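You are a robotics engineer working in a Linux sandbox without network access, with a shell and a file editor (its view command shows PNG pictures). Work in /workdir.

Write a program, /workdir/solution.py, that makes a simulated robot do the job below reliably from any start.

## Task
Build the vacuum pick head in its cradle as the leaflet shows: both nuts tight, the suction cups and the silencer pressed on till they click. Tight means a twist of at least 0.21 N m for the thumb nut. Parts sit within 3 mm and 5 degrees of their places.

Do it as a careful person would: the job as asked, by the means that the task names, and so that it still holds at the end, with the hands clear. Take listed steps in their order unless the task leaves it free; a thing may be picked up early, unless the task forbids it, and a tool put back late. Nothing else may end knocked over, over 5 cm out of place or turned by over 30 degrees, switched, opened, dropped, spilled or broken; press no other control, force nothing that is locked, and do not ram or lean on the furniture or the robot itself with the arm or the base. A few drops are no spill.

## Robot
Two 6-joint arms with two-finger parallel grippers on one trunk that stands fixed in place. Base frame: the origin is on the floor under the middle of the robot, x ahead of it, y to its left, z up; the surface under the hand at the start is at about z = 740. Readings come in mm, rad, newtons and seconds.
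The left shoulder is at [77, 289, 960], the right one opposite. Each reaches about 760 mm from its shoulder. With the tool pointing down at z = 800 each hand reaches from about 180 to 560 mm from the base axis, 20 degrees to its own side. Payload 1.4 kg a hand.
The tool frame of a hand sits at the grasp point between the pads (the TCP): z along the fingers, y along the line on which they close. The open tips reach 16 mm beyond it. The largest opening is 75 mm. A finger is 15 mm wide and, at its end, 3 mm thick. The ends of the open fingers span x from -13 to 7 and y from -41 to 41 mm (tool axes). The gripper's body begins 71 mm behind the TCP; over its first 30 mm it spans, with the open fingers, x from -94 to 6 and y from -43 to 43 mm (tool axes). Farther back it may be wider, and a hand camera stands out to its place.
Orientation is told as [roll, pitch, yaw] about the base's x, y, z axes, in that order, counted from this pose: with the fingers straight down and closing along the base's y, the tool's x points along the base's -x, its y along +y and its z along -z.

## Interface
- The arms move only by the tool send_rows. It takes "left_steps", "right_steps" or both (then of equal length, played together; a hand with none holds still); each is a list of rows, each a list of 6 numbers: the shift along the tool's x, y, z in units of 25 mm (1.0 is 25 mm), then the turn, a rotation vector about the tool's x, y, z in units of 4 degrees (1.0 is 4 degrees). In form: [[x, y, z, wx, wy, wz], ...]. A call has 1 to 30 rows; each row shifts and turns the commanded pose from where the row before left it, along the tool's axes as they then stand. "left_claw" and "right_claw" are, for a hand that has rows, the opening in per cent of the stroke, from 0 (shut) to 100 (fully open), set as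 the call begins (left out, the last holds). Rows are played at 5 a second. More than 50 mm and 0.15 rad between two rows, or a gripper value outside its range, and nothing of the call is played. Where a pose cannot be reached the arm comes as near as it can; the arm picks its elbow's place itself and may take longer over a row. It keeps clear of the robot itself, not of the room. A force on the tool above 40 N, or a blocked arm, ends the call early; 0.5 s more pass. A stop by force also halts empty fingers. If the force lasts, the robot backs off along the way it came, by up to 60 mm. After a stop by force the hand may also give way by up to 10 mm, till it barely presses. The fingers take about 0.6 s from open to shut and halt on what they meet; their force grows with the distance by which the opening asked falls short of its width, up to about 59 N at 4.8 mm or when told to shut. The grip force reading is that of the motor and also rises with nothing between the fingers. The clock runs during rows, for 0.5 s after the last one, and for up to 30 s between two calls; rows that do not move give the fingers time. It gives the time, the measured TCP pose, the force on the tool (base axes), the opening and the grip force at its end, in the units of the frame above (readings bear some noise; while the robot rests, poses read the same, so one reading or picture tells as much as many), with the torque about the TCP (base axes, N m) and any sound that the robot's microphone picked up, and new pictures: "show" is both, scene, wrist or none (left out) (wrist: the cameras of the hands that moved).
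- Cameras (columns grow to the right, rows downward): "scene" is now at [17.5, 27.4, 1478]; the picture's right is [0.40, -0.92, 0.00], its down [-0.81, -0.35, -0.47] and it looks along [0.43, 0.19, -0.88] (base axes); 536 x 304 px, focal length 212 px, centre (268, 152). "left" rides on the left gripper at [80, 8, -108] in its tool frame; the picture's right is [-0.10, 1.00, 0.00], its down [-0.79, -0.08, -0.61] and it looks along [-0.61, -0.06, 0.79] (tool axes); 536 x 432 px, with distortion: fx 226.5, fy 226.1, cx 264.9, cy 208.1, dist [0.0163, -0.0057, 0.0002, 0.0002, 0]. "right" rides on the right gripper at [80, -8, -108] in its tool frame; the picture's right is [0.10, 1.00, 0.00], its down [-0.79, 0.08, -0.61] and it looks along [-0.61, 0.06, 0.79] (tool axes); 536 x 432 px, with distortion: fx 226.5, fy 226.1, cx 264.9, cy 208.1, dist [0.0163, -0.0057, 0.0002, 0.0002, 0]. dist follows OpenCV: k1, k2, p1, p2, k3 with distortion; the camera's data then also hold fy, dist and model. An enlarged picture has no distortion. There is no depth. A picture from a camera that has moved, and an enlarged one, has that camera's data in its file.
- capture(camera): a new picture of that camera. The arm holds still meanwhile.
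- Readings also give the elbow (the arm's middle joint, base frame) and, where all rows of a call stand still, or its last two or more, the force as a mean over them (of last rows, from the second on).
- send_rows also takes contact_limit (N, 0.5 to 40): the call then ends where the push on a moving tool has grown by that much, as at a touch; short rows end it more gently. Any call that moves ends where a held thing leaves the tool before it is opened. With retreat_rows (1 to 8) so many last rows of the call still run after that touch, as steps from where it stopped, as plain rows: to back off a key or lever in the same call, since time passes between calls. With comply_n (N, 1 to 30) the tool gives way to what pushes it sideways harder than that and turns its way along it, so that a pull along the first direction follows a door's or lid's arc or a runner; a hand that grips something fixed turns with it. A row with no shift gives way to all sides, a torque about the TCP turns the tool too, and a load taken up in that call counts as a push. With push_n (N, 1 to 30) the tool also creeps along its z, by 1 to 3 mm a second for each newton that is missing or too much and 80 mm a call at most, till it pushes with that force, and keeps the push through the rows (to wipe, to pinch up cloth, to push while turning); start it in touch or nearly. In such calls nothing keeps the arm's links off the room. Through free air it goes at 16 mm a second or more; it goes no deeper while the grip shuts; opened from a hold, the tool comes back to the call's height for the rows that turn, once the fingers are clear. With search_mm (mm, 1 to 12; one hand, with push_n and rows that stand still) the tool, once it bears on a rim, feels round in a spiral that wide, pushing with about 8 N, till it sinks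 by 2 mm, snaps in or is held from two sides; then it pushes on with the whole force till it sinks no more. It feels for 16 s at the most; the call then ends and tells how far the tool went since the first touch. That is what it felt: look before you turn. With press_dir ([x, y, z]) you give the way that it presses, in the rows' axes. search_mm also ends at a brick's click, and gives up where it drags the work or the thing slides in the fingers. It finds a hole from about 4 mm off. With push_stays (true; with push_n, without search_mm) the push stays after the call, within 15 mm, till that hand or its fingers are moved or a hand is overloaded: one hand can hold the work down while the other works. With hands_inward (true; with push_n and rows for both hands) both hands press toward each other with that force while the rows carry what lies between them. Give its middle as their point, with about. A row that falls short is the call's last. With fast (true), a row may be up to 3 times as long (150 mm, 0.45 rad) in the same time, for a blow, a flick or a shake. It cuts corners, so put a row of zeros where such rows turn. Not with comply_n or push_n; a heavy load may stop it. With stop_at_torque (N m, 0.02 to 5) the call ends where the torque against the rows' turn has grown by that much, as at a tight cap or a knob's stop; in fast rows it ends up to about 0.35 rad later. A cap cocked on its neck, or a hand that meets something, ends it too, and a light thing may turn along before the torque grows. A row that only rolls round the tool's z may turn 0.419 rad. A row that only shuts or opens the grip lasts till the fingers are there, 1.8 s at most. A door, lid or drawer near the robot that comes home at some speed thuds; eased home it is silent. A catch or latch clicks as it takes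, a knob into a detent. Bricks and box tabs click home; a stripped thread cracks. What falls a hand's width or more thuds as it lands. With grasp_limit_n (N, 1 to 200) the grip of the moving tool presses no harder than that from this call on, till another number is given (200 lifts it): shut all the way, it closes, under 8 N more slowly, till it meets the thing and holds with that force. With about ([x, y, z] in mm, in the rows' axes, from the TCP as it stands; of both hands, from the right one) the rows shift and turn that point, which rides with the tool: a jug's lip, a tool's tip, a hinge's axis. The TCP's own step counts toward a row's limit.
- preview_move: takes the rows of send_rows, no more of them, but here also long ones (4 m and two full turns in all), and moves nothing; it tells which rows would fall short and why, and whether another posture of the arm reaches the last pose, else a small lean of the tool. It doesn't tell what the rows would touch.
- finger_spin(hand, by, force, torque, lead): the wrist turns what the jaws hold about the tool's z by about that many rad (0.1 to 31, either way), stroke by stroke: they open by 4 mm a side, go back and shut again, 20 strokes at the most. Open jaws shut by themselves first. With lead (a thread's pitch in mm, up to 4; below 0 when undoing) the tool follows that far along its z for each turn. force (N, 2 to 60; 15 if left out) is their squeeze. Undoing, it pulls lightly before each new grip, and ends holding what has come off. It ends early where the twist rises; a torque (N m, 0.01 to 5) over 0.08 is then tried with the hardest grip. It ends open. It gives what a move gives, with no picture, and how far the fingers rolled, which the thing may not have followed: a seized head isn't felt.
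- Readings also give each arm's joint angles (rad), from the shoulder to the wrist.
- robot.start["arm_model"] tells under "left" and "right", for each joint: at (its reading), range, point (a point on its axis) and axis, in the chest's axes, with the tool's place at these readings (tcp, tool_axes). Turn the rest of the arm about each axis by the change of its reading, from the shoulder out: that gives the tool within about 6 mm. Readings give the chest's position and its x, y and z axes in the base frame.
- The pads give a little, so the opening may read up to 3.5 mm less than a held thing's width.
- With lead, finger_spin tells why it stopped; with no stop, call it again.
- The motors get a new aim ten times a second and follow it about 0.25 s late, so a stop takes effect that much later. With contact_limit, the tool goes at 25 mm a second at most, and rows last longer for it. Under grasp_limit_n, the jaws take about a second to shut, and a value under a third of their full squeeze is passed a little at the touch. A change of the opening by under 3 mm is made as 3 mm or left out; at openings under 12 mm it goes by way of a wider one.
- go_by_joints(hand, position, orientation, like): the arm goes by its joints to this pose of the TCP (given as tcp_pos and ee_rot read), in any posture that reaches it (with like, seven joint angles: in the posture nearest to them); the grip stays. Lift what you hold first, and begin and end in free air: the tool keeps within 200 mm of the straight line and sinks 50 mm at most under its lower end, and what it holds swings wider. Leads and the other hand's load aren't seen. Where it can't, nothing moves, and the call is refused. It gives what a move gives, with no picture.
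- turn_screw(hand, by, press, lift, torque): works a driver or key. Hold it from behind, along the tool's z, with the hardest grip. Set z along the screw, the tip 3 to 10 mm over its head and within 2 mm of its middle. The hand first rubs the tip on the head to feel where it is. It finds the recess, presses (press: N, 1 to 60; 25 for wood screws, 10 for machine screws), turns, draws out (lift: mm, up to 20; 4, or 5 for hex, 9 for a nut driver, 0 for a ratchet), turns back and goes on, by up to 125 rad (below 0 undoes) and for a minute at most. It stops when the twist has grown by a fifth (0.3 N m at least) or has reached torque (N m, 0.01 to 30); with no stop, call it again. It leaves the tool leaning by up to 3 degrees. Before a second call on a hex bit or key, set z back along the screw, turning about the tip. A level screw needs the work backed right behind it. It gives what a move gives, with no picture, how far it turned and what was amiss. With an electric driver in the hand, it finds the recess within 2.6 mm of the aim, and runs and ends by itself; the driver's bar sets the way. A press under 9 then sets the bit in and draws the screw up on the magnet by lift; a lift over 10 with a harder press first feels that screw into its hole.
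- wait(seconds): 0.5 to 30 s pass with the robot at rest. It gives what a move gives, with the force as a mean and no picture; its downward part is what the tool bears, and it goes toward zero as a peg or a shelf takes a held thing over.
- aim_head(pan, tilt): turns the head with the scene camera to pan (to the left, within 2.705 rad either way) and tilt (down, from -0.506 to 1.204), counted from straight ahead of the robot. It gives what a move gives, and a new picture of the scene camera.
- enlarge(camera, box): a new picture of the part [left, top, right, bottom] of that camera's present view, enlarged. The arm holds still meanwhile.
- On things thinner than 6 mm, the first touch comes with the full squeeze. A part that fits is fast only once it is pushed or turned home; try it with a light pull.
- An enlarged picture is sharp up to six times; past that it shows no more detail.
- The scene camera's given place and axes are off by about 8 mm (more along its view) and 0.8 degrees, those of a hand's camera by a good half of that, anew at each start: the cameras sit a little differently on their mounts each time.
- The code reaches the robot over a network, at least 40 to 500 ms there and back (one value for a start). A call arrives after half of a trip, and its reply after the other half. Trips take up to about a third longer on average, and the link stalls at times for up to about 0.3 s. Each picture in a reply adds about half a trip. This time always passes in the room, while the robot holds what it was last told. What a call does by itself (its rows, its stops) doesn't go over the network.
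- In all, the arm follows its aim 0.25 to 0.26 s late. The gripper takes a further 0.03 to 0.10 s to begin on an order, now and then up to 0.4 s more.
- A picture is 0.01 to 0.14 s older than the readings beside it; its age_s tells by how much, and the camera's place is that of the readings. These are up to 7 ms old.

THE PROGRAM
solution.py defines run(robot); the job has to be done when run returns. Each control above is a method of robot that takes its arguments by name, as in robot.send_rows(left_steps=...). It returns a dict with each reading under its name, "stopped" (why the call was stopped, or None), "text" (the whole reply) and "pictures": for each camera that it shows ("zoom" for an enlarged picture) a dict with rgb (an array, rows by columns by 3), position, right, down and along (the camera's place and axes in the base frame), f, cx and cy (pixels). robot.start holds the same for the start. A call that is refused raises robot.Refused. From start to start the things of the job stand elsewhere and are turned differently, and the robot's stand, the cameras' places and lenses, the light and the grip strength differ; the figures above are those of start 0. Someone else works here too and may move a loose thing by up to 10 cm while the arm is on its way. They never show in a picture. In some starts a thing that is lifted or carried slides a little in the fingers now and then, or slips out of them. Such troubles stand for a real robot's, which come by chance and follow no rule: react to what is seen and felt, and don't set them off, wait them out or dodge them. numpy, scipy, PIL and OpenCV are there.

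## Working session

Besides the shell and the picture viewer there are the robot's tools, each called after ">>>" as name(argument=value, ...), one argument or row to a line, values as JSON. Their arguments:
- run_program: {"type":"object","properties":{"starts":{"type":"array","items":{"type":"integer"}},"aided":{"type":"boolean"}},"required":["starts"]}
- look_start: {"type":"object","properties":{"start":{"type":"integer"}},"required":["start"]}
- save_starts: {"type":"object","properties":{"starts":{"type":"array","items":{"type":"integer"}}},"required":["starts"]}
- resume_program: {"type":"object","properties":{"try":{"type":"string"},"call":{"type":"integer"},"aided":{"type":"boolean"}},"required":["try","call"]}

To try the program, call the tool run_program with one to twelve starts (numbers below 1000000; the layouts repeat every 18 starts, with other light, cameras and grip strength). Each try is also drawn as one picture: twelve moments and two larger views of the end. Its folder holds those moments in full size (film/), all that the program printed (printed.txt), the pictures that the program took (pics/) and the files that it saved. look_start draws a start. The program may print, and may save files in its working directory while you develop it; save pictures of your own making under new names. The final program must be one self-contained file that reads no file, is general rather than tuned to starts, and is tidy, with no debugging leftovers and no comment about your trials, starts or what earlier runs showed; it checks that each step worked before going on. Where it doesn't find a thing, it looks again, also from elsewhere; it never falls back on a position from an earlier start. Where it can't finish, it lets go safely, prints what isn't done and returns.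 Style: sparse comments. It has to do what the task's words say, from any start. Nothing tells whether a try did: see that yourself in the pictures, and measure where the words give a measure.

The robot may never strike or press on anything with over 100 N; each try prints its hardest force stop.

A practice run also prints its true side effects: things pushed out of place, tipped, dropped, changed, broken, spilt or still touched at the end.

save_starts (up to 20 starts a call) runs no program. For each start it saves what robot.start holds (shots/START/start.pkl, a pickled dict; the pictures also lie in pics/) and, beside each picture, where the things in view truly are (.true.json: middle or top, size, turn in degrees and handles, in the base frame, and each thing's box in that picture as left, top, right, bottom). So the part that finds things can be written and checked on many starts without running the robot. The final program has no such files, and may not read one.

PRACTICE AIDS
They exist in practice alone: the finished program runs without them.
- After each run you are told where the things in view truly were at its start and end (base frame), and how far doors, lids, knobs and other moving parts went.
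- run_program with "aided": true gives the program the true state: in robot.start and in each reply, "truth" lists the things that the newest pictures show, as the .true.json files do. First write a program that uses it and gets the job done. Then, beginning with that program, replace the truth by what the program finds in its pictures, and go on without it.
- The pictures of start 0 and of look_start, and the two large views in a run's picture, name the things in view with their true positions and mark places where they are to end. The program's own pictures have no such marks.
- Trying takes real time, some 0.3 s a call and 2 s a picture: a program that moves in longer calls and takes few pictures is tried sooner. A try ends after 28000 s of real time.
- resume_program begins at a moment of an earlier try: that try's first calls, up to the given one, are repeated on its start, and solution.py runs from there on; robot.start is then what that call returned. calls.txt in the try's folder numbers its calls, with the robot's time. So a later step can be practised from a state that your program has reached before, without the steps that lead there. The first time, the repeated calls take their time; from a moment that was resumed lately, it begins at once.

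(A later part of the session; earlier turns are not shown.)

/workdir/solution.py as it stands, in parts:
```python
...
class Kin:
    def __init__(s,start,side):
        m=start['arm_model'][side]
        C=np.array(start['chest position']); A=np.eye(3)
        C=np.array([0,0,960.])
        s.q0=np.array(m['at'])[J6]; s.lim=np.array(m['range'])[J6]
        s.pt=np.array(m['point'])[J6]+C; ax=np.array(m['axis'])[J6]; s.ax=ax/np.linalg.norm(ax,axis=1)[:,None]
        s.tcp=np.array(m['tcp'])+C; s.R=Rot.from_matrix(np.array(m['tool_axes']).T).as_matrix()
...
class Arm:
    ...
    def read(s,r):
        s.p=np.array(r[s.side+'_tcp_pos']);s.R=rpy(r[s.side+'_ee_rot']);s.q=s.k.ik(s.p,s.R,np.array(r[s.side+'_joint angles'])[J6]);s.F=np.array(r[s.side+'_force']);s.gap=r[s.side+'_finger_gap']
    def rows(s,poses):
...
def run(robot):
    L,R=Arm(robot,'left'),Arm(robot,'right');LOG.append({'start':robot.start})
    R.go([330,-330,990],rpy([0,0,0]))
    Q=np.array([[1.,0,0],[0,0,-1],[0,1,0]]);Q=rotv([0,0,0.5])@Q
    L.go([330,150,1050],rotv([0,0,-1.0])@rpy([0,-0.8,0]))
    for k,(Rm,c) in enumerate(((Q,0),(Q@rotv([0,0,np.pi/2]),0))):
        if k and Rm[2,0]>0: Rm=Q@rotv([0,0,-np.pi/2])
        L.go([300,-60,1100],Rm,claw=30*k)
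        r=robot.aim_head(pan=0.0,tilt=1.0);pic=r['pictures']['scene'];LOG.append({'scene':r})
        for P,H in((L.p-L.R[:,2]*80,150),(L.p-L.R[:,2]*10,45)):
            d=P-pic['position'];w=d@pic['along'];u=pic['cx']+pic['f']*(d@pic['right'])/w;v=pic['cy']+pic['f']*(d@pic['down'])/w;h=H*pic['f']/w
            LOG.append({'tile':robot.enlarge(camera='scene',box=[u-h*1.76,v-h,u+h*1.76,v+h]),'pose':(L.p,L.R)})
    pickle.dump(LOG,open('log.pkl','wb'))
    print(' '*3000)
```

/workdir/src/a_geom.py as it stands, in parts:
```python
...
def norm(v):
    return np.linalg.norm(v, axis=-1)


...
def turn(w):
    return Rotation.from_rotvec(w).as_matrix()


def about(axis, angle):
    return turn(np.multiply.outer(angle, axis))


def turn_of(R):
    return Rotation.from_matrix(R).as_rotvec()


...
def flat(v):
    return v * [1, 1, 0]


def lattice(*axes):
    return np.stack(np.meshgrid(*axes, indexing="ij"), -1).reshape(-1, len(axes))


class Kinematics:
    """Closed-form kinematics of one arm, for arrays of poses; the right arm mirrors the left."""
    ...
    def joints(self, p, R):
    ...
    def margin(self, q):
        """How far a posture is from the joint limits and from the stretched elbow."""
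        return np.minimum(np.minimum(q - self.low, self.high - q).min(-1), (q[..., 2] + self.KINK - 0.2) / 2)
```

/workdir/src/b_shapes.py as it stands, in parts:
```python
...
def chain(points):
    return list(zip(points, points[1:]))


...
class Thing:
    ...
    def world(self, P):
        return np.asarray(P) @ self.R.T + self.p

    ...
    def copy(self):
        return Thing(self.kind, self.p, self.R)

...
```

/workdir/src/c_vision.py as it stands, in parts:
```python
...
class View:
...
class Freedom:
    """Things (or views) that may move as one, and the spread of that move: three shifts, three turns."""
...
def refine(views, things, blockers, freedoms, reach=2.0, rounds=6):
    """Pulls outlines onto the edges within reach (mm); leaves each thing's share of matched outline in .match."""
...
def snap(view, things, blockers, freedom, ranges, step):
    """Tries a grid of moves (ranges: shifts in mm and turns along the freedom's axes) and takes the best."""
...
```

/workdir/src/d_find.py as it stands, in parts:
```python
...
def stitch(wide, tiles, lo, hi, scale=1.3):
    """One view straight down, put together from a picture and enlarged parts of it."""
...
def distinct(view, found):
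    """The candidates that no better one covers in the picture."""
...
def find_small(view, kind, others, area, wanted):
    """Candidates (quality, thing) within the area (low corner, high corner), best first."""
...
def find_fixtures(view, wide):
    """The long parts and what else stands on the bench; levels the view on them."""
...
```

```bash
cd /workdir && cat > src/e_arm.py <<'E'


# ---------------------------------------------------------------- arms

STROKE = 75.0


class Failed(Exception):
    pass


def hand_parts(p, R, gap):
    fingers = [Thing("finger", p + R[:, 1] * s * gap / 2, R * [1, s, 1]) for s in (1, -1)]
    return fingers + [Thing("palm", p, R)]


def skin(shape, steps):
    """Points on a shape's surface, with a spacing for each solid."""
    points = [shape.corners]
    for v, step in zip(shape.solids, steps):
        for a, b, c in v[ConvexHull(v).simplices]:
            n = int(max(norm(b - a), norm(c - a), norm(c - b)) / step * 1.5) + 1
            w = lattice(range(n + 1), range(n + 1)) / n
            P = a + w[w.sum(1) <= 1] @ [b - a, c - a]
            points.append(P[np.unique((P / step).round(), axis=0, return_index=True)[1]])
    return np.vstack(points)


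FINGER_SKIN = skin(SHAPES["finger"], (4, 7, 14))
BODY_SKIN = np.vstack([skin(SHAPES["palm"], (20, 40)), skin(SHAPES["camera"], (9, 12))])


def hand_skin(gap):
    finger = FINGER_SKIN + EY * gap / 2
    return np.vstack([finger, finger * [1, -1, 1], BODY_SKIN])


class Arm:
    """One arm: its readings, its command, and a learnt model of where the hand truly is."""
    LAG = np.array([5, 13, 11, 6, 4, 6]) * 1e-3
    RUN_UP = np.array([24, 30, 46, 30, 22, 45]) * 1e-3

    def __init__(self, robot, side):
        self.robot, self.side = robot, side
        self.kin = Kinematics(side, robot.start["arm_model"][side]["range"])
        self.samples, self.weights = [], None
        self.held, self.grip = None, None
        self.sounds = ""
        self.read(robot.start)
        self.command = self.reading
        view = View(robot.start["pictures"][side])
        self.lens = view.f, view.centre, view.size
        self.mount = (view.p - self.reading[0]) @ self.reading[1], self.reading[1].T @ view.R

    def read(self, reply):
        side = self.side
        self.reading = (np.array(reply[side + "_tcp_pos"], float),
                        Rotation.from_euler("xyz", reply[side + "_ee_rot"]).as_matrix() @ DOWNWARD)
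        self.q = self.kin.joints(*self.reading)
        self.gap = reply[side + "_finger_gap"]
        self.force = np.array(reply.get(side + "_mean force", reply[side + "_force"]), float)

    def features(self, q):
        """How joint offsets and offsets of the hand and of the map would displace the hand, each by its spread."""
        p, R = self.kin.pose(q)
        moved, turned_ = self.kin.pose((q[:, None] + 1e-4 * np.eye(6)).reshape(-1, 6))
        spin = turn_of(turned_ @ np.repeat(R, 6, 0).transpose(0, 2, 1))
        J = np.c_[moved - np.repeat(p, 6, 0), spin].reshape(-1, 6, 6).transpose(0, 2, 1) * 1e4
        F = np.zeros((len(q), 6, 19))
        F[:, :, :6] = J * 2.5 * DEG
        F[:, :3, 6:9], F[:, 3:, 9:12] = 8 * R, 1.5 * DEG * R
        F[:, :3, 12:15] = np.diag([10, 10, 8])
        F[:, :3, 15:18] = 6 * about(UP, -q[:, 0] * self.kin.mirror[1])
        F[:, :, 18] = J[:, :, 1] * norm(flat(p - self.kin.base))[:, None] / 400 * DEG
        return F

    def kernel(self, a, b):
        near = np.exp(-0.5 * (norm(a[:, None] - b) / 0.35) ** 2) + 0.3 * np.exp(-norm(a[:, None] - b) / 0.12)
        local = np.diag([1.2, 1.2, 1.2, 0.35 * DEG, 0.35 * DEG, 0.35 * DEG]) ** 2
        return self.features(a).reshape(-1, 19) @ self.features(b).reshape(-1, 19).T + np.kron(near, local)

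    def learn(self, p, R):
        """Takes in where the hand was seen to be at the present reading."""
        error = np.r_[p - self.reading[0], turn_of(R @ self.reading[1].T)]
        self.samples = [s for s in self.samples if norm(s[0] - self.q) > 0.12][-40:] + [(self.q, error)]
        q, errors = (np.array(a) for a in zip(*self.samples))
        noise = np.outer(np.r_[np.ones(len(q) - 1), 0.05], [0.8] * 3 + [0.3 * DEG] * 3).ravel()
        self.weights = q, np.linalg.solve(self.kernel(q, q) + np.diag(noise ** 2), errors.ravel())

    def error(self, q):
        if self.weights is None:
            return np.zeros(q.shape)
        return (self.kernel(q.reshape(-1, 6), self.weights[0]) @ self.weights[1]).reshape(q.shape)

    def pose(self, q=None):
        q = self.q if q is None else q
        (p, R), e = self.kin.pose(q), self.error(q)
        return p + e[..., :3], turn(e[..., 3:]) @ R

    def solve(self, p, R):
        """The joint readings at which the hand truly has this pose."""
        q = self.kin.joints(p, R)
        for _ in range(4 if q.ndim == 1 else 2):
            e = self.error(q)
            q = self.kin.joints(p - e[..., :3], turn(-e[..., 3:]) @ R)
        return q

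    @property
    def aim(self):
        return self.kin.joints(*self.command)

    def rows(self, postures):
        rows = []
        for p, R in zip(*self.kin.pose(np.array(postures))):
            p0, R0 = self.command
            rows.append(np.r_[(p - p0) @ R0 / 25, turn_of(R0.T @ R) / (4 * DEG)].round(6).tolist())
            self.command = p, R
        return rows

    def paced(self, postures, speed=1.0):
        """Postures, one for each row, along the way from the command through these; it eases in and out."""
        way = np.vstack([np.linspace(a, b, 24) for a, b in chain([self.aim] + list(postures))])
        p, R = self.kin.pose(way)
        length = np.maximum(norm(np.diff(p, axis=0)) / 46, norm(turn_of(R[1:] @ R[:-1].transpose(0, 2, 1))) / 0.14)
        length = np.r_[0, np.cumsum(length / speed + 1e-9)]
        for n in range(1, 400):
            k = np.arange(n)
            pace = np.minimum(1, 0.25 + 0.35 * np.minimum(k, n - 1 - k))
            if pace.sum() >= length[-1]:
                break
        return list(np.stack([np.interp(np.cumsum(pace) / pace.sum() * length[-1], length, j) for j in way.T], 1))

    def take(self, reply):
        self.read(reply)
        self.stopped = reply["stopped"]
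        if "commanded pose is now the measured" in reply["text"]:
            self.command = self.reading
        if self.held is not None:
            self.carry(*self.pose())
        return reply

    def carry(self, p, R):
        self.held.p, self.held.R = p + R @ self.grip[0], R @ self.grip[1]

    def hold(self, thing):
        p, R = self.pose()
        self.held, self.grip = thing, ((thing.p - p) @ R, R.T @ thing.R)

    def play(self, postures, gap=None, **options):
        if gap is not None:
            options[self.side + "_claw"] = float(np.clip(100 * gap / STROKE, 0, 100))
        for k in range(0, len(postures), 30):
            before = self.command
            try:
                reply = self.take(self.robot.send_rows(**{self.side + "_steps": self.rows(postures[k:k + 30])}, **options))
            except self.robot.Refused as refusal:
                self.command = before
                raise Failed(f"a move was refused: {refusal}")
            if self.stopped:
                break
        return reply

    def run_up(self, p, R, way=UP, lift=8.0, bias=None, gap=None):
        """Comes down to a pose so that every joint ends moving a known way, which makes friction's share repeat."""
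        q, above = self.solve(p, R), self.solve(p + lift * way, R)
        sense = np.sign(q - above)
        idle = np.abs(q - above) < [0.002, 0, 0, 0, 0.002, 0.002]
        sense[idle] = np.array([1, 0, 0, 0, 1, 1])[idle]
        bias = -sense * self.LAG if bias is None else bias
        start = above - sense * self.RUN_UP
        self.play(self.paced([start - bias]) + [above - bias, (above + q) / 2 - bias, q - bias], gap)
        return self.q - self.aim

    def view(self, picture):
        view, (p, R) = View(picture), self.pose()
        view.p, view.R = p + R @ self.mount[0], R @ self.mount[1]
        return view

    def picture(self):
        return self.view(self.robot.capture(camera=self.side)["pictures"][self.side])

    def close_up(self, P, margin):
        """An enlarged picture of these points."""
        (p, R), (f, centre, size) = self.pose(), self.lens
        X = ((np.reshape(P, (-1, 3)) - p) @ R - self.mount[0]) @ self.mount[1]
        box_ = framing(X, margin, f, centre, size)
        return self.view(self.robot.enlarge(camera=self.side, box=box_)["pictures"]["zoom"])


def framing(X, margin, f, centre, size):
    depth = np.maximum(X[:, 2:], 20)
    lo, hi = (centre + f * (X[:, :2] - margin) / depth).min(0), (centre + f * (X[:, :2] + margin) / depth).max(0)
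    half = size * np.clip(((hi - lo) / size).max(), 1 / 6, 0.9) / 2
    middle = np.clip((lo + hi) / 2, half, size - half)
    return [int(v) for v in np.r_[middle - half, middle + half]]
E
cat > src/f_bench.py <<'E'


# ---------------------------------------------------------------- the bench: map, looking and moving

class Bench:
    AREA = (np.array([100.0, -430.0]), np.array([790.0, 720.0]))

    def __init__(self, robot):
        self.robot = robot
        self.arms = self.left, self.right = Arm(robot, "left"), Arm(robot, "right")
        self.things = [Thing("stand", [0, 0, 0])]
        self.built = []

    def all(self, *kinds):
        return [t for t in self.things if t.kind in kinds]

    def blockers(self, arm=None):
        things = [t for t in self.things if t.kind != "mat"]
        return things + [part for a in self.arms for part in hand_parts(*a.pose(), a.gap)]

    def distance(self, P, ignore=(), limit=30.0):
        """Distance of points from everything on the bench, up to a limit."""
        d = np.minimum(P[:, 2] - TABLE, limit)
        for t in self.things:
            if t in ignore:
                continue
            corners = t.world(t.shape.corners)
            i = np.flatnonzero(P[:, 2] < corners[:, 2].max() + limit)
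            i = i[((P[i] > corners.min(0) - limit) & (P[i] < corners.max(0) + limit)).all(1)]
            if len(i):
                d[i] = np.minimum(d[i], t.shape.distance(t.local(P[i])))
            if t.kind == "basket":
                d = np.minimum(d, P[:, 1] - corners[:, 1].min() - 10)   # the wall runs along its far side
        return d

    def clearance(self, points, p, R, ignore=(), limit=30.0):
        """For each pose, the least distance of these points of the tool frame."""
        parts = np.array_split(np.arange(len(p)), len(p) // 100 + 1)
        return np.concatenate([self.distance((points @ R[i].transpose(0, 2, 1) + p[i, None]).reshape(-1, 3), ignore, limit)
                               .reshape(len(i), len(points)).min(1) for i in parts])

    def route(self, arm, goal, gap):
        """Postures that lead to the goal well clear of everything."""
        points = hand_skin(max(gap or 0, arm.gap))
        if arm.held is not None:
            points = np.vstack([points, skin(arm.held.shape, (10,)) @ arm.grip[1].T + arm.grip[0]])
        ends = np.array([arm.q, goal])
        p, R = arm.pose(ends)
        room = self.clearance(points, p, R, [arm.held])
        radius = norm(flat(p - arm.kin.base))[:, None]
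        inward = flat(arm.kin.base - p) / radius * (radius > 400) + EX * (p[:, :1] < 290)
        best = None
        for height, draw in [(0, 0)] + [(h, d) for h in (820, 850, 880, 915, 950) for d in (0, 0.4, 1.0)]:
            rise = np.maximum(height - p[:, 2:], 0)
            vias = list(arm.solve(p + rise * (UP + draw * inward), R)) + [goal]
            way = np.vstack([np.linspace(a, b, 3 + int(norm(b - a) / 0.05)) for a, b in chain([arm.q] + vias)])
            if arm.kin.margin(way).min() < min(0.02, arm.kin.margin(ends).min() - 0.005):
                continue
            at, turned_ = arm.pose(way)
            need = np.minimum(22, (room - 1 + 0.3 * norm(at[:, None] - p)).min(1))
            spare = (self.clearance(points, at, turned_, [arm.held]) - need).min()
            if best is None or spare > best[0]:
                best = spare, vias
            if spare >= 0:
                break
        if best is None or best[0] < -12:
            raise Failed(f"no clear way for the {arm.side} arm")
        return best[1]

    def travel(self, arm, goal, gap=None, speed=1.0):
        arm.play(arm.paced(self.route(arm, goal, gap), speed), gap)
        if arm.stopped:
            raise Failed(arm.stopped)

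    def together(self, goals):
        ways = [arm.paced([goal]) for arm, goal in zip(self.arms, goals)]
        n = max(map(len, ways))
        ways = [way + way[-1:] * (n - len(way)) for way in ways]
        for k in range(0, n, 30):
            reply = self.robot.send_rows(**{a.side + "_steps": a.rows(way[k:k + 30]) for a, way in zip(self.arms, ways)})
            for arm in self.arms:
                arm.take(reply)
            if reply["stopped"]:
                raise Failed(reply["stopped"])

    def calibrate(self, arm):
        """Finds the camera's place on the hand from the open fingertips."""
        p, R = arm.pose()
        fingers = hand_parts(p, R, arm.gap)[:2]
        view = arm.close_up([f.world([0, 0, 6]) for f in fingers], 20)
        mount = Freedom([view], p, [6, 6, 6, 0.006, 0.006, 0.009], view.R)
        snap(view, fingers, [], mount, [16, 16, 20, 0, 0, 0], 1.3)
        if refine([view], fingers, [], [mount], 1.5, 5) < 0.6:
            raise Failed(f"the {arm.side} fingers were not seen")
        arm.mount = (view.p - p) @ R, R.T @ view.R

    def locate(self, arm, view=None):
        """Finds where the hand truly is by fitting the map to its camera's picture."""
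        view = view or arm.picture()
        p, R = arm.pose()
        start = view.p, view.R
        marks = [t for t in self.things if t.kind not in ("stand", "basket", "stem") and t is not arm.held]
        known = arm.weights is not None
        best = None
        for wide in ((0, 1, 2) if known else (2,)):
            view.p, view.R = start
            hand = hand_parts(p, R, arm.gap) + ([arm.held.copy()] if arm.held is not None else [])
            blockers = hand + self.all("stand", "basket", "stem")
            spread = [(4, 0.025), (8, 0.05), (15, 0.1)][wide]
            free = Freedom([view] + hand, p, [spread[0]] * 3 + [spread[1]] * 3)
            compact = [t for t in marks if t.kind not in ("mat", "leaflet")]
            step = (view.p[2] - MAT) / 75
            if wide == 2:
                snap(view, compact, blockers, free, [0, 0, 0, 0.17, 0.17, 0.14], step)
            if wide:
                snap(view, compact, blockers, free, [14, 14, 8, 0, 0, 0.04], step * 0.7)
            refine([view], compact, blockers, [free], step * 1.6, 4)
            match = refine([view], marks, blockers, [free], step * 1.4, 4)
            shares = [t.match for t in compact if t.seen > 8]
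            score = (match + np.mean(shares)) / 2 if shares else 0.0
            if best is None or score > best[0]:
                best = score, view.p, view.R, hand[2]
            if score > 0.76:
                break
        score, view.p, view.R, palm = best
        if score > 0.55:
            arm.learn(palm.p, palm.R)
            if arm.held is not None:
                arm.carry(*arm.pose())
        else:
            view.p, view.R = start
        view.score = score
        return view

    def overview(self):
        """The whole bench from above, with both arms raised out of the picture."""
        self.together([np.array([a, -0.1, 1.5, 0.5, np.pi / 2, 0]) for a in (-0.25, 0.05)])
        wide = View(self.robot.aim_head(pan=0.0, tilt=1.1)["pictures"]["scene"])
        tiles = []
        for P in lattice([285, 480, 675], [-225, 145, 515], [MAT]):
            X = (P + lattice([-95, 95], [-160, 160], [0]) - wide.p) @ wide.R
            box_ = framing(X, 4, wide.f, wide.centre, wide.size)
            tiles.append(View(self.robot.enlarge(camera="scene", box=box_)["pictures"]["zoom"]))
        return stitch(wide, tiles, (170, -560), (900, 760)), wide

    def gather(self, view, area, kinds=tuple(SMALL)):
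        """Adds the small parts that are still missing from the map."""
        for group in ([k for k in kinds if k in HUES], [k for k in kinds if k not in HUES]):
            found = [f for k in group if len(self.all(k)) < SMALL[k]
                     for f in find_small(view, k, self.blockers() + self.all("mat"), area, SMALL[k] - len(self.all(k)))]
            for score, thing in distinct(view, found):
                if score > (0.33 if thing.kind in HUES else 0.22) and len(self.all(thing.kind)) < SMALL[thing.kind]:
                    self.things.append(thing)

    def home(self, arm):
        return arm.kin.joints(np.array([330, 330 if arm is self.left else -270, 950.0]), about(EY, -0.1) @ DOWNWARD)

    def survey(self):
        view, wide = self.overview()
        for arm in self.arms:
            self.calibrate(arm)
        self.things = find_fixtures(view, wide)
        self.gather(view, self.AREA)
        self.together([self.home(arm) for arm in self.arms])
        for arm in self.arms:
            view = self.locate(arm)
            print(arm.side, view.score, arm.samples)
E
cat > exp.py <<'E'
import pickle,time
np.set_printoptions(suppress=True,linewidth=200,precision=2)
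def run(robot):
    b=Bench(robot);t0=time.time();b.survey();print('survey',time.time()-t0);print([(t.kind,t.p.round()) for t in b.things])
    a=b.left;cr=b.all('cradle')[0]
    for x,yaw,pitch in ((0,-0.4,0),(118,-1.5,0),(-118,0.8,0),(60,-0.5,-0.5)):
        p=cr.world([x,0,85]);R=about(UP,yaw)@about(EY,pitch)@DOWNWARD
        b.travel(a,a.solve(p+15*UP,R),30);p0,R0=a.pose();t0=time.time();v=b.locate(a);p1,R1=a.pose();print('loc',round(v.score,2),p1-p0,np.degrees(turn_of(R1@R0.T)),round(time.time()-t0,1))
        bias=None
        for k in range(7):
            if k in(3,5):p=p+[0.8,-0.6,0]
            bias=a.run_up(p,R,bias=bias);p0,R0=a.pose();keep=(list(a.samples),a.weights)
            v=b.locate(a);p1,R1=a.pose()
            if k:a.samples,a.weights=keep
            print(k,'read err',p0-p,np.degrees(turn_of(R0@R.T)),'bias',(bias*1e3).round(),'vis',p1-p0,np.degrees(turn_of(R1@R0.T)),a.stopped)
    print(' '*3000)
E
cat src/*.py exp.py > solution.py
```

```text
(no output)
```

>>> run_program(
  starts=[4,6],
  aided=true,
)

```text
start 4: the program ran to its end; ended at 188 s after 80 calls; force stops 0; side effects: none; picture: runs/012_start4/film.png
truly, at the start (base frame, mm): build cradle middle [420.0, 200.0, 764.0], turned -90.0 degrees; carrier bar middle [400.0, 405.0, 782.0], turned 0.0 degrees; vacuum manifold middle [400.0, 480.0, 758.0], turned 0.0 degrees; clamp plate middle [400.0, 555.0, 759.0], turned 0.0 degrees; bronze filter middle [289.0, -181.0, 751.0], turned -156.0 degrees; cup stem middle [575.0, -92.0, 764.0], turned 29.0 degrees; bronze filter middle [379.0, -201.0, 751.0], turned 151.0 degrees; cup stem middle [552.0, 9.0, 770.0], turned -160.0 degrees; bronze filter middle [330.0, 37.0, 751.0], turned -53.0 degrees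; cup stem middle [549.0, 178.0, 770.0], turned 31.0 degrees; bronze filter middle [322.0, -9.0, 751.0], turned 170.0 degrees; cup stem middle [323.0, -237.0, 746.0], turned 179.0 degrees; venturi cartridge middle [249.0, -69.0, 769.0], turned -106.0 degrees; suction cup middle [288.0, -91.0, 758.0], turned 148.0 degrees; suction cup middle [464.0, 17.0, 758.0], turned 33.0 degrees; suction cup middle [370.0, -161.0, 758.0], turned -49.0 degrees
truly, at the end (base frame, mm): build cradle middle [420.0, 200.0, 764.0], turned -90.0 degrees; carrier bar middle [400.0, 405.0, 782.0], turned 0.0 degrees; vacuum manifold middle [400.0, 480.0, 758.0], turned 0.0 degrees; clamp plate middle [400.0, 555.0, 759.0], turned 0.0 degrees; bronze filter middle [289.0, -181.0, 751.0], turned -156.0 degrees; cup stem middle [575.0, -92.0, 764.0], turned 29.0 degrees; bronze filter middle [379.0, -201.0, 751.0], turned 151.0 degrees; cup stem middle [552.0, 9.0, 770.0], turned -160.0 degrees; bronze filter middle [330.0, 37.0, 751.0], turned -53.0 degrees; cup stem middle [549.0, 178.0, 770.0], turned 31.0 degrees; bronze filter middle [322.0, -9.0, 751.0], turned 170.0 degrees; cup stem middle [323.0, -237.0, 746.0], turned 179.0 degrees; venturi cartridge middle [249.0, -69.0, 769.0], turned -106.0 degrees; suction cup middle [288.0, -91.0, 758.0], turned 148.0 degrees; suction cup middle [464.0, 17.0, 758.0], turned 33.0 degrees; suction cup middle [370.0, -161.0, 758.0], turned -49.0 degrees

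start 6: the program ran to its end; ended at 161 s after 80 calls; force stops 1, the hardest at 40 N; side effects: none; picture: runs/012_start6/film.png
truly, at the start (base frame, mm): build cradle middle [470.0, 100.0, 764.0], turned -90.0 degrees; carrier bar middle [450.0, 305.0, 782.0], turned 0.0 degrees; vacuum manifold middle [450.0, 380.0, 758.0], turned 0.0 degrees; clamp plate middle [450.0, 455.0, 759.0], turned 0.0 degrees; bronze filter middle [374.0, -182.0, 751.0], turned 126.0 degrees; cup stem middle [612.0, -190.0, 770.0], turned -16.0 degrees; bronze filter middle [385.0, -298.0, 751.0], turned -79.0 degrees; cup stem middle [629.0, -132.0, 764.0], turned 84.0 degrees; bronze filter middle [452.0, -192.0, 751.0], turned 165.0 degrees; bronze filter middle [482.0, -193.0, 751.0], turned -149.0 degrees; cup stem middle [286.0, -107.0, 770.0], turned 76.0 degrees; venturi cartridge middle [611.0, -263.0, 769.0], turned -7.0 degrees; suction cup middle [378.0, -55.0, 758.0], turned 121.0 degrees; suction cup middle [466.0, -93.0, 758.0], turned 6.0 degrees; suction cup middle [325.0, -284.0, 758.0], turned 142.0 degrees; suction cup middle [448.0, -270.0, 758.0], turned 67.0 degrees
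truly, at the end (base frame, mm): build cradle middle [470.0, 100.0, 764.0], turned -90.0 degrees; carrier bar middle [450.0, 305.0, 782.0], turned 0.0 degrees; vacuum manifold middle [450.0, 380.0, 758.0], turned 0.0 degrees; bronze filter middle [374.0, -182.0, 751.0], turned 126.0 degrees; cup stem middle [612.0, -190.0, 770.0], turned -16.0 degrees; bronze filter middle [385.0, -298.0, 751.0], turned -79.0 degrees; cup stem middle [629.0, -132.0, 764.0], turned 84.0 degrees; bronze filter middle [452.0, -192.0, 751.0], turned 165.0 degrees; cup stem middle [526.0, -139.0, 770.0], turned -44.0 degrees; bronze filter middle [482.0, -193.0, 751.0], turned -149.0 degrees; cup stem middle [286.0, -107.0, 770.0], turned 76.0 degrees; venturi cartridge middle [611.0, -263.0, 769.0], turned -7.0 degrees; suction cup middle [378.0, -55.0, 758.0], turned 121.0 degrees; suction cup middle [466.0, -93.0, 758.0], turned 6.0 degrees; suction cup middle [325.0, -284.0, 758.0], turned 142.0 degrees; suction cup middle [448.0, -270.0, 758.0], turned 67.0 degrees
```

```bash
cd /workdir && cat runs/012_start4/printed.txt runs/012_start6/printed.txt | cut -c1-190 | grep -v '^ *$'
```

```text
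left 0.6013146037066681 [(array([-0.1 ,  0.07,  1.85,  1.11,  1.56, -0.09]), array([-12.54,  -4.14,  -0.22,   0.01,  -0.01,  -0.  ]))]
right 0.6409460087395602 [(array([0.09, 0.07, 1.84, 1.11, 1.57, 0.09]), array([-6.08,  4.11,  0.56, -0.  , -0.09, -0.02]))]
survey 59.96377873420715
[('stand', array([0., 0., 0.])), ('manifold', array([712.,  34., 746.])), ('plate', array([389., 552., 755.])), ('cradle', array([412., 196., 746.])), ('bar', array([390., 402., 746.])), ('r
loc 0.56 [ 4.43 -1.68 -1.74] [0.91 0.1  0.  ] 1.9
0 read err [-1.94 -0.03 -1.38] [0.24 0.29 0.11] bias [ -3. -12.  -6.   6.  -1.  -2.] vis [0. 0. 0.] [0. 0. 0.] None
1 read err [ 0.23 -0.12  1.49] [-0.2   0.12 -0.29] bias [ -4. -12. -11.  13.  -5.  -8.] vis [0. 0. 0.] [0. 0. 0.] None
2 read err [-0.97  1.26 -2.1 ] [ 0.03 -0.18  0.28] bias [ -6. -16.   4.  -1.  -4.  -5.] vis [0. 0. 0.] [0. 0. 0.] None
3 read err [0.92 0.67 2.01] [-0.06  0.13 -0.12] bias [ -8. -15.  -7.  10.  -5. -10.] vis [0. 0. 0.] [0. 0. 0.] None
4 read err [-0.33 -0.74 -1.17] [ 0.19  0.01 -0.06] bias [ -5. -13.  -5.   7.  -2.  -7.] vis [0. 0. 0.] [0. 0. 0.] None
5 read err [-1.64 -2.43 -1.1 ] [-0.07 -0.14 -0.  ] bias [  1. -17.   6.  -3.  -3.  -1.] vis [0. 0. 0.] [0. 0. 0.] None
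6 read err [1.5  0.86 2.32] [-0.05 -0.13 -0.  ] bias [ -2. -18.  -2.   5.  -3.  -4.] vis [0. 0. 0.] [0. 0. 0.] None
loc 0.71 [-1.63 -0.32  1.  ] [-0.78  0.49  0.31] 2.1
0 read err [-3.4   1.25 -0.63] [-0.14  0.76 -0.02] bias [ -9. -13.  -8.  16.  -7. -11.] vis [-0.03  1.39  0.19] [0.03 0.05 0.45] None
1 read err [ 1.98 -0.87  1.16] [ 0.15 -0.38  0.02] bias [ -6. -13. -13.  15.  -4.  -7.] vis [-0.23  0.23 -0.79] [0.05 0.13 0.06] None
2 read err [-1.05 -1.66 -2.75] [ 0.17  0.14 -0.1 ] bias [ 0. -9. -6.  6. -1. -2.] vis [-0.2   0.22 -0.16] [-0.12  0.1   0.05] None
3 read err [ 0.88  0.73 -0.16] [-0.16 -0.1  -0.15] bias [-3. -9. -7.  5. -4. -8.] vis [-0.33  0.1   0.07] [-0.04  0.02  0.04] None
4 read err [-0.52 -0.65  0.34] [-0.17 -0.    0.25] bias [ -3. -10.  -6.   6.  -7.  -4.] vis [-0.5  -0.03 -0.36] [-0.13  0.09 -0.03] None
5 read err [-1.01  0.44  1.07] [ 0.19 -0.09  0.13] bias [ -2. -16.  -1.   5.  -4.  -1.] vis [-0.3   0.13 -0.6 ] [-0.07  0.19  0.01] None
6 read err [ 0.72  0.03 -1.75] [-0.04 -0.1  -0.1 ] bias [ -3. -12.   1.  -2.  -4.  -3.] vis [-0.11  0.06  0.21] [ 0.02  0.15 -0.  ] None
loc 0.59 [ 1.39  8.69 -1.86] [-0.65 -0.05 -0.56] 2.3
0 read err [-0.76 -0.59 -0.05] [0.03 0.09 0.03] bias [ -3. -13. -10.   7.  -4.  -4.] vis [0. 0. 0.] [0. 0. 0.] None
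1 read err [-2.91  2.64 -2.66] [0.15 0.37 0.02] bias [ -6. -18.   9.  -1.  -5.  -6.] vis [ 0.02 -0.42 -0.24] [-0.08 -0.17  0.12] None
2 read err [-0.38 -1.85  1.86] [ 0.12 -0.07 -0.03] bias [ -1. -18.   2.   7.  -2.  -1.] vis [-0.28 -0.22 -0.6 ] [-0.07 -0.32  0.01] None
3 read err [2.77 0.18 0.64] [-0.32  0.05  0.04] bias [ -6. -11. -12.  12.  -8.  -6.] vis [-0.41  0.02 -0.35] [-0.07 -0.12  0.07] None
4 read err [-3.1   0.47 -2.54] [0.23 0.29 0.08] bias [ -3. -14.   3.   6.  -6.  -2.] vis [0. 0. 0.] [0. 0. 0.] None
5 read err [ 0.88 -1.65  2.73] [-0.23 -0.6  -0.13] bias [ -0. -22.   5.   1.  -5.  -1.] vis [-0.43 -0.25 -0.62] [-0.08 -0.23  0.06] None
6 read err [ 1.02  0.18 -0.9 ] [ 0.12  0.18 -0.14] bias [ -2. -13.  -6.   7.  -5.  -5.] vis [-0.7  -0.13  0.26] [-0.21 -0.09  0.  ] None
loc 0.61 [-0.58 -1.65  3.77] [ 1.16  2.17 -0.29] 3.9
0 read err [-4.13 -1.39 -1.43] [ 0.17  0.52 -0.07] bias [  1. -18.  -1.   9.   0.  -3.] vis [-1.06 -0.11  0.48] [0.27 0.32 0.29] None
1 read err [ 0.41  0.83 -1.25] [ 0.08 -0.08  0.01] bias [ -1. -14.  -0.   4.   1.  -5.] vis [0.5  0.6  0.41] [-0.01 -0.08  0.01] None
2 read err [0.3  0.71 0.34] [-0.21  0.09  0.21] bias [ -4. -13.  -3.   7.  -2.  -3.] vis [0.67 0.61 0.34] [ 0.04 -0.02  0.03] None
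3 read err [ 1.04  0.24 -1.15] [ 0.08 -0.07 -0.17] bias [-5. -7. -5.  3. -3. -7.] vis [0.5  0.6  0.36] [ 0.04 -0.1   0.  ] None
4 read err [-0.39 -0.16  1.65] [-0.16 -0.12  0.01] bias [ -6. -14.  -3.   6.  -5.  -6.] vis [0.32 0.41 0.52] [ 0.1  -0.07  0.08] None
5 read err [-1.05 -1.   -0.52] [0.15 0.03 0.01] bias [ -1. -16.   1.   3.  -1.  -3.] vis [0.6  0.3  0.35] [-0.01 -0.02 -0.02] None
6 read err [-0.08  1.13  0.26] [0.01 0.1  0.03] bias [ -4. -16.  -1.   7.  -2.  -6.] vis [0.69 0.66 0.54] [ 0.03 -0.13  0.03] None
left 0.5529209369643602 [(array([-0.1 ,  0.07,  1.84,  1.11,  1.57, -0.09]), array([-2.07,  4.99, -4.63,  0.04,  0.08,  0.02]))]
right 0.7278526222965604 [(array([0.1 , 0.07, 1.84, 1.1 , 1.57, 0.09]), array([-2.49, 10.55, -0.83,  0.01,  0.1 , -0.01]))]
survey 53.62975883483887
[('stand', array([0., 0., 0.])), ('manifold', array([449., 394., 746.])), ('plate', array([449., 469., 755.])), ('cradle', array([470., 114., 746.])), ('bar', array([449., 319., 746.])), ('r
loc 0.78 [ 1.2  14.86  9.92] [-1.28  1.12 -0.15] 1.6
0 read err [-2.25 -1.82 -1.63] [ 0.06  0.54 -0.32] bias [ -0.  -6. -16.  13.  -7.  -7.] vis [-0.43 -0.21  0.46] [0.06 0.64 0.17] None
1 read err [ 0.42  1.47 -1.22] [0.14 0.23 0.26] bias [ -3.  -1. -20.  16.  -6.  -5.] vis [ 0.24  0.25 -0.16] [-0.1  -0.14 -0.11] None
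2 read err [-0.36 -0.24 -1.13] [ 0.04 -0.05  0.03] bias [ -2.  -1. -14.  11.  -5.  -4.] vis [0.3  0.17 0.06] [-0.07 -0.07 -0.06] None
3 read err [1.71 0.18 3.11] [-0.23 -0.49 -0.08] bias [ -4.  -9. -15.   9.  -6.  -7.] vis [-0.1   0.02 -0.08] [-0.1  -0.   -0.11] None
4 read err [0.07 0.72 1.45] [-0.18 -0.08  0.08] bias [ -7. -14. -10.   8.  -8.  -8.] vis [ 0.19 -0.16  0.38] [-0.04 -0.1  -0.09] None
5 read err [-1.29 -1.62 -0.39] [ 0.16 -0.02 -0.14] bias [ -1. -15.  -7.   6.  -5.  -5.] vis [0.34 0.07 0.42] [-0.06 -0.1  -0.07] None
6 read err [ 0.44  0.67 -1.33] [0.03 0.16 0.09] bias [ -3. -10. -11.   8.  -6.  -6.] vis [0.07 0.16 0.27] [-0.05 -0.12 -0.08] None
loc 0.38 [0. 0. 0.] [0. 0. 0.] 2.0
0 read err [  7.3   -1.38 -25.11] [-3.39 -4.5   0.54] bias [0. 0. 0. 0. 0. 0.] vis [-4.37 -0.94  1.58] [ 0.06  0.72 -0.41] stopped in row 4 (left hand): the force on the tool passed its limi
1 read err [-1.55  4.97  7.72] [-3.43 -3.11 -0.07] bias [  -7. -148.  245. -177.  -10.   -7.] vis [-2.42  2.84 -2.16] [0.58 0.68 0.09] None
2 read err [-23.23  19.91  -6.83] [ 1.46  1.48 -0.07] bias [ -5. -46.  51. -50.  -7.  -5.] vis [-0.63  1.99 -2.8 ] [1.12 1.11 0.25] None
3 read err [-3.06  3.44 -1.79] [-2.53 -2.87 -0.38] bias [  -5. -101.  145. -157.   -7.  -10.] vis [-3.98  4.63 -3.8 ] [0.7  0.73 0.16] None
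4 read err [-15.57  13.23  -4.5 ] [-0.41 -0.28  0.03] bias [  -5.  -89.  119. -151.   -9.   -8.] vis [-0.65  2.05 -2.75] [0.76 0.77 0.17] None
5 read err [-15.16  13.53  -5.17] [-0.51 -0.45  0.04] bias [  -5. -100.  142. -175.  -10.   -6.] vis [-0.17  1.82 -2.62] [0.61 0.57 0.2 ] None
6 read err [-7.33  8.41 -2.91] [-1.77 -2.09 -0.06] bias [  -7.  -79.   86. -189.   -8.   -7.] vis [-2.31  3.79 -3.56] [0.77 0.69 0.23] None
loc 0.87 [-4.45 -4.65 -0.04] [-0.49 -0.82 -0.33] 1.8
0 read err [ 2.7  -3.26  2.2 ] [-1.4  -1.48  0.16] bias [ -7. -30.   9. -26. -26.  -4.] vis [0.63 2.31 1.76] [-0.25 -0.26  0.31] None
1 read err [-0.68  0.21 -0.99] [-0.4   0.03 -0.13] bias [-10. -30.  15. -32. -33.  -9.] vis [-0.08 -0.01  0.36] [ 0.02 -0.1  -0.06] None
2 read err [-0.17 -0.18 -0.69] [ 0.26  0.29 -0.2 ] bias [ -7. -24.   9. -25. -29. -10.] vis [ 0.28 -0.15  0.33] [-0.08 -0.23 -0.05] None
3 read err [ 0.23 -0.69  2.42] [-0.06 -0.42  0.24] bias [ -6. -34.  14. -28. -29.  -5.] vis [-0.12 -0.35  0.27] [-0.04 -0.09 -0.01] None
4 read err [ 1.1   0.78 -1.97] [-0.19  0.41 -0.01] bias [-10. -21.   2. -22. -33.  -9.] vis [0.44 0.08 0.45] [ 0.12 -0.33 -0.07] None
5 read err [-0.61  0.84 -0.27] [ 0.03 -0.13 -0.03] bias [-11. -25.   9. -28. -32. -11.] vis [-0.03  0.11 -0.09] [ 0.04 -0.03 -0.03] None
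6 read err [ 0.35 -0.53 -0.02] [ 0.1  -0.25  0.19] bias [ -9. -28.  13. -33. -30.  -6.] vis [-0.08  0.1   0.25] [ 0.01 -0.18 -0.04] None
loc 0.7 [ 3.02 -0.2  -3.1 ] [-0.44  0.54 -0.22] 3.3
0 read err [ 1.82 -4.2   6.58] [-1.55 -1.35 -0.22] bias [ -3. -33.   5. -25. -14.  -3.] vis [ 0.61 -0.85  0.98] [-0.04 -0.11 -0.1 ] None
1 read err [ 0.86  1.37 -1.49] [0.13 0.15 0.24] bias [ -7. -28.   3. -24. -13.  -3.] vis [-1.1   0.05 -1.82] [-0.02  0.03 -0.17] None
2 read err [-0.63 -0.14  1.41] [-0.12 -0.3   0.01] bias [ -5. -36.  11. -30. -11.  -2.] vis [0.17 0.45 0.36] [-0.06 -0.01 -0.03] None
3 read err [ 0.92  0.31 -0.6 ] [ 0.04 -0.18 -0.16] bias [ -6. -34.  12. -35. -11.  -6.] vis [0.43 0.52 0.39] [-0.04  0.02  0.04] None
4 read err [0.32 0.46 1.81] [-0.16  0.05 -0.04] bias [ -9. -38.  10. -30. -15.  -8.] vis [0.25 0.62 0.22] [-0.07 -0.05 -0.12] None
5 read err [-0.25 -0.12 -2.41] [0.31 0.25 0.07] bias [ -7. -29.   5. -26. -12.  -6.] vis [-1.16  0.26 -0.86] [-0.02  0.16 -0.01] None
6 read err [ 0.03 -0.65  2.26] [-0.14 -0.16  0.07] bias [ -6. -34.   4. -24. -11.  -4.] vis [0.31 0.52 0.28] [-0.05 -0.09  0.02] None
```

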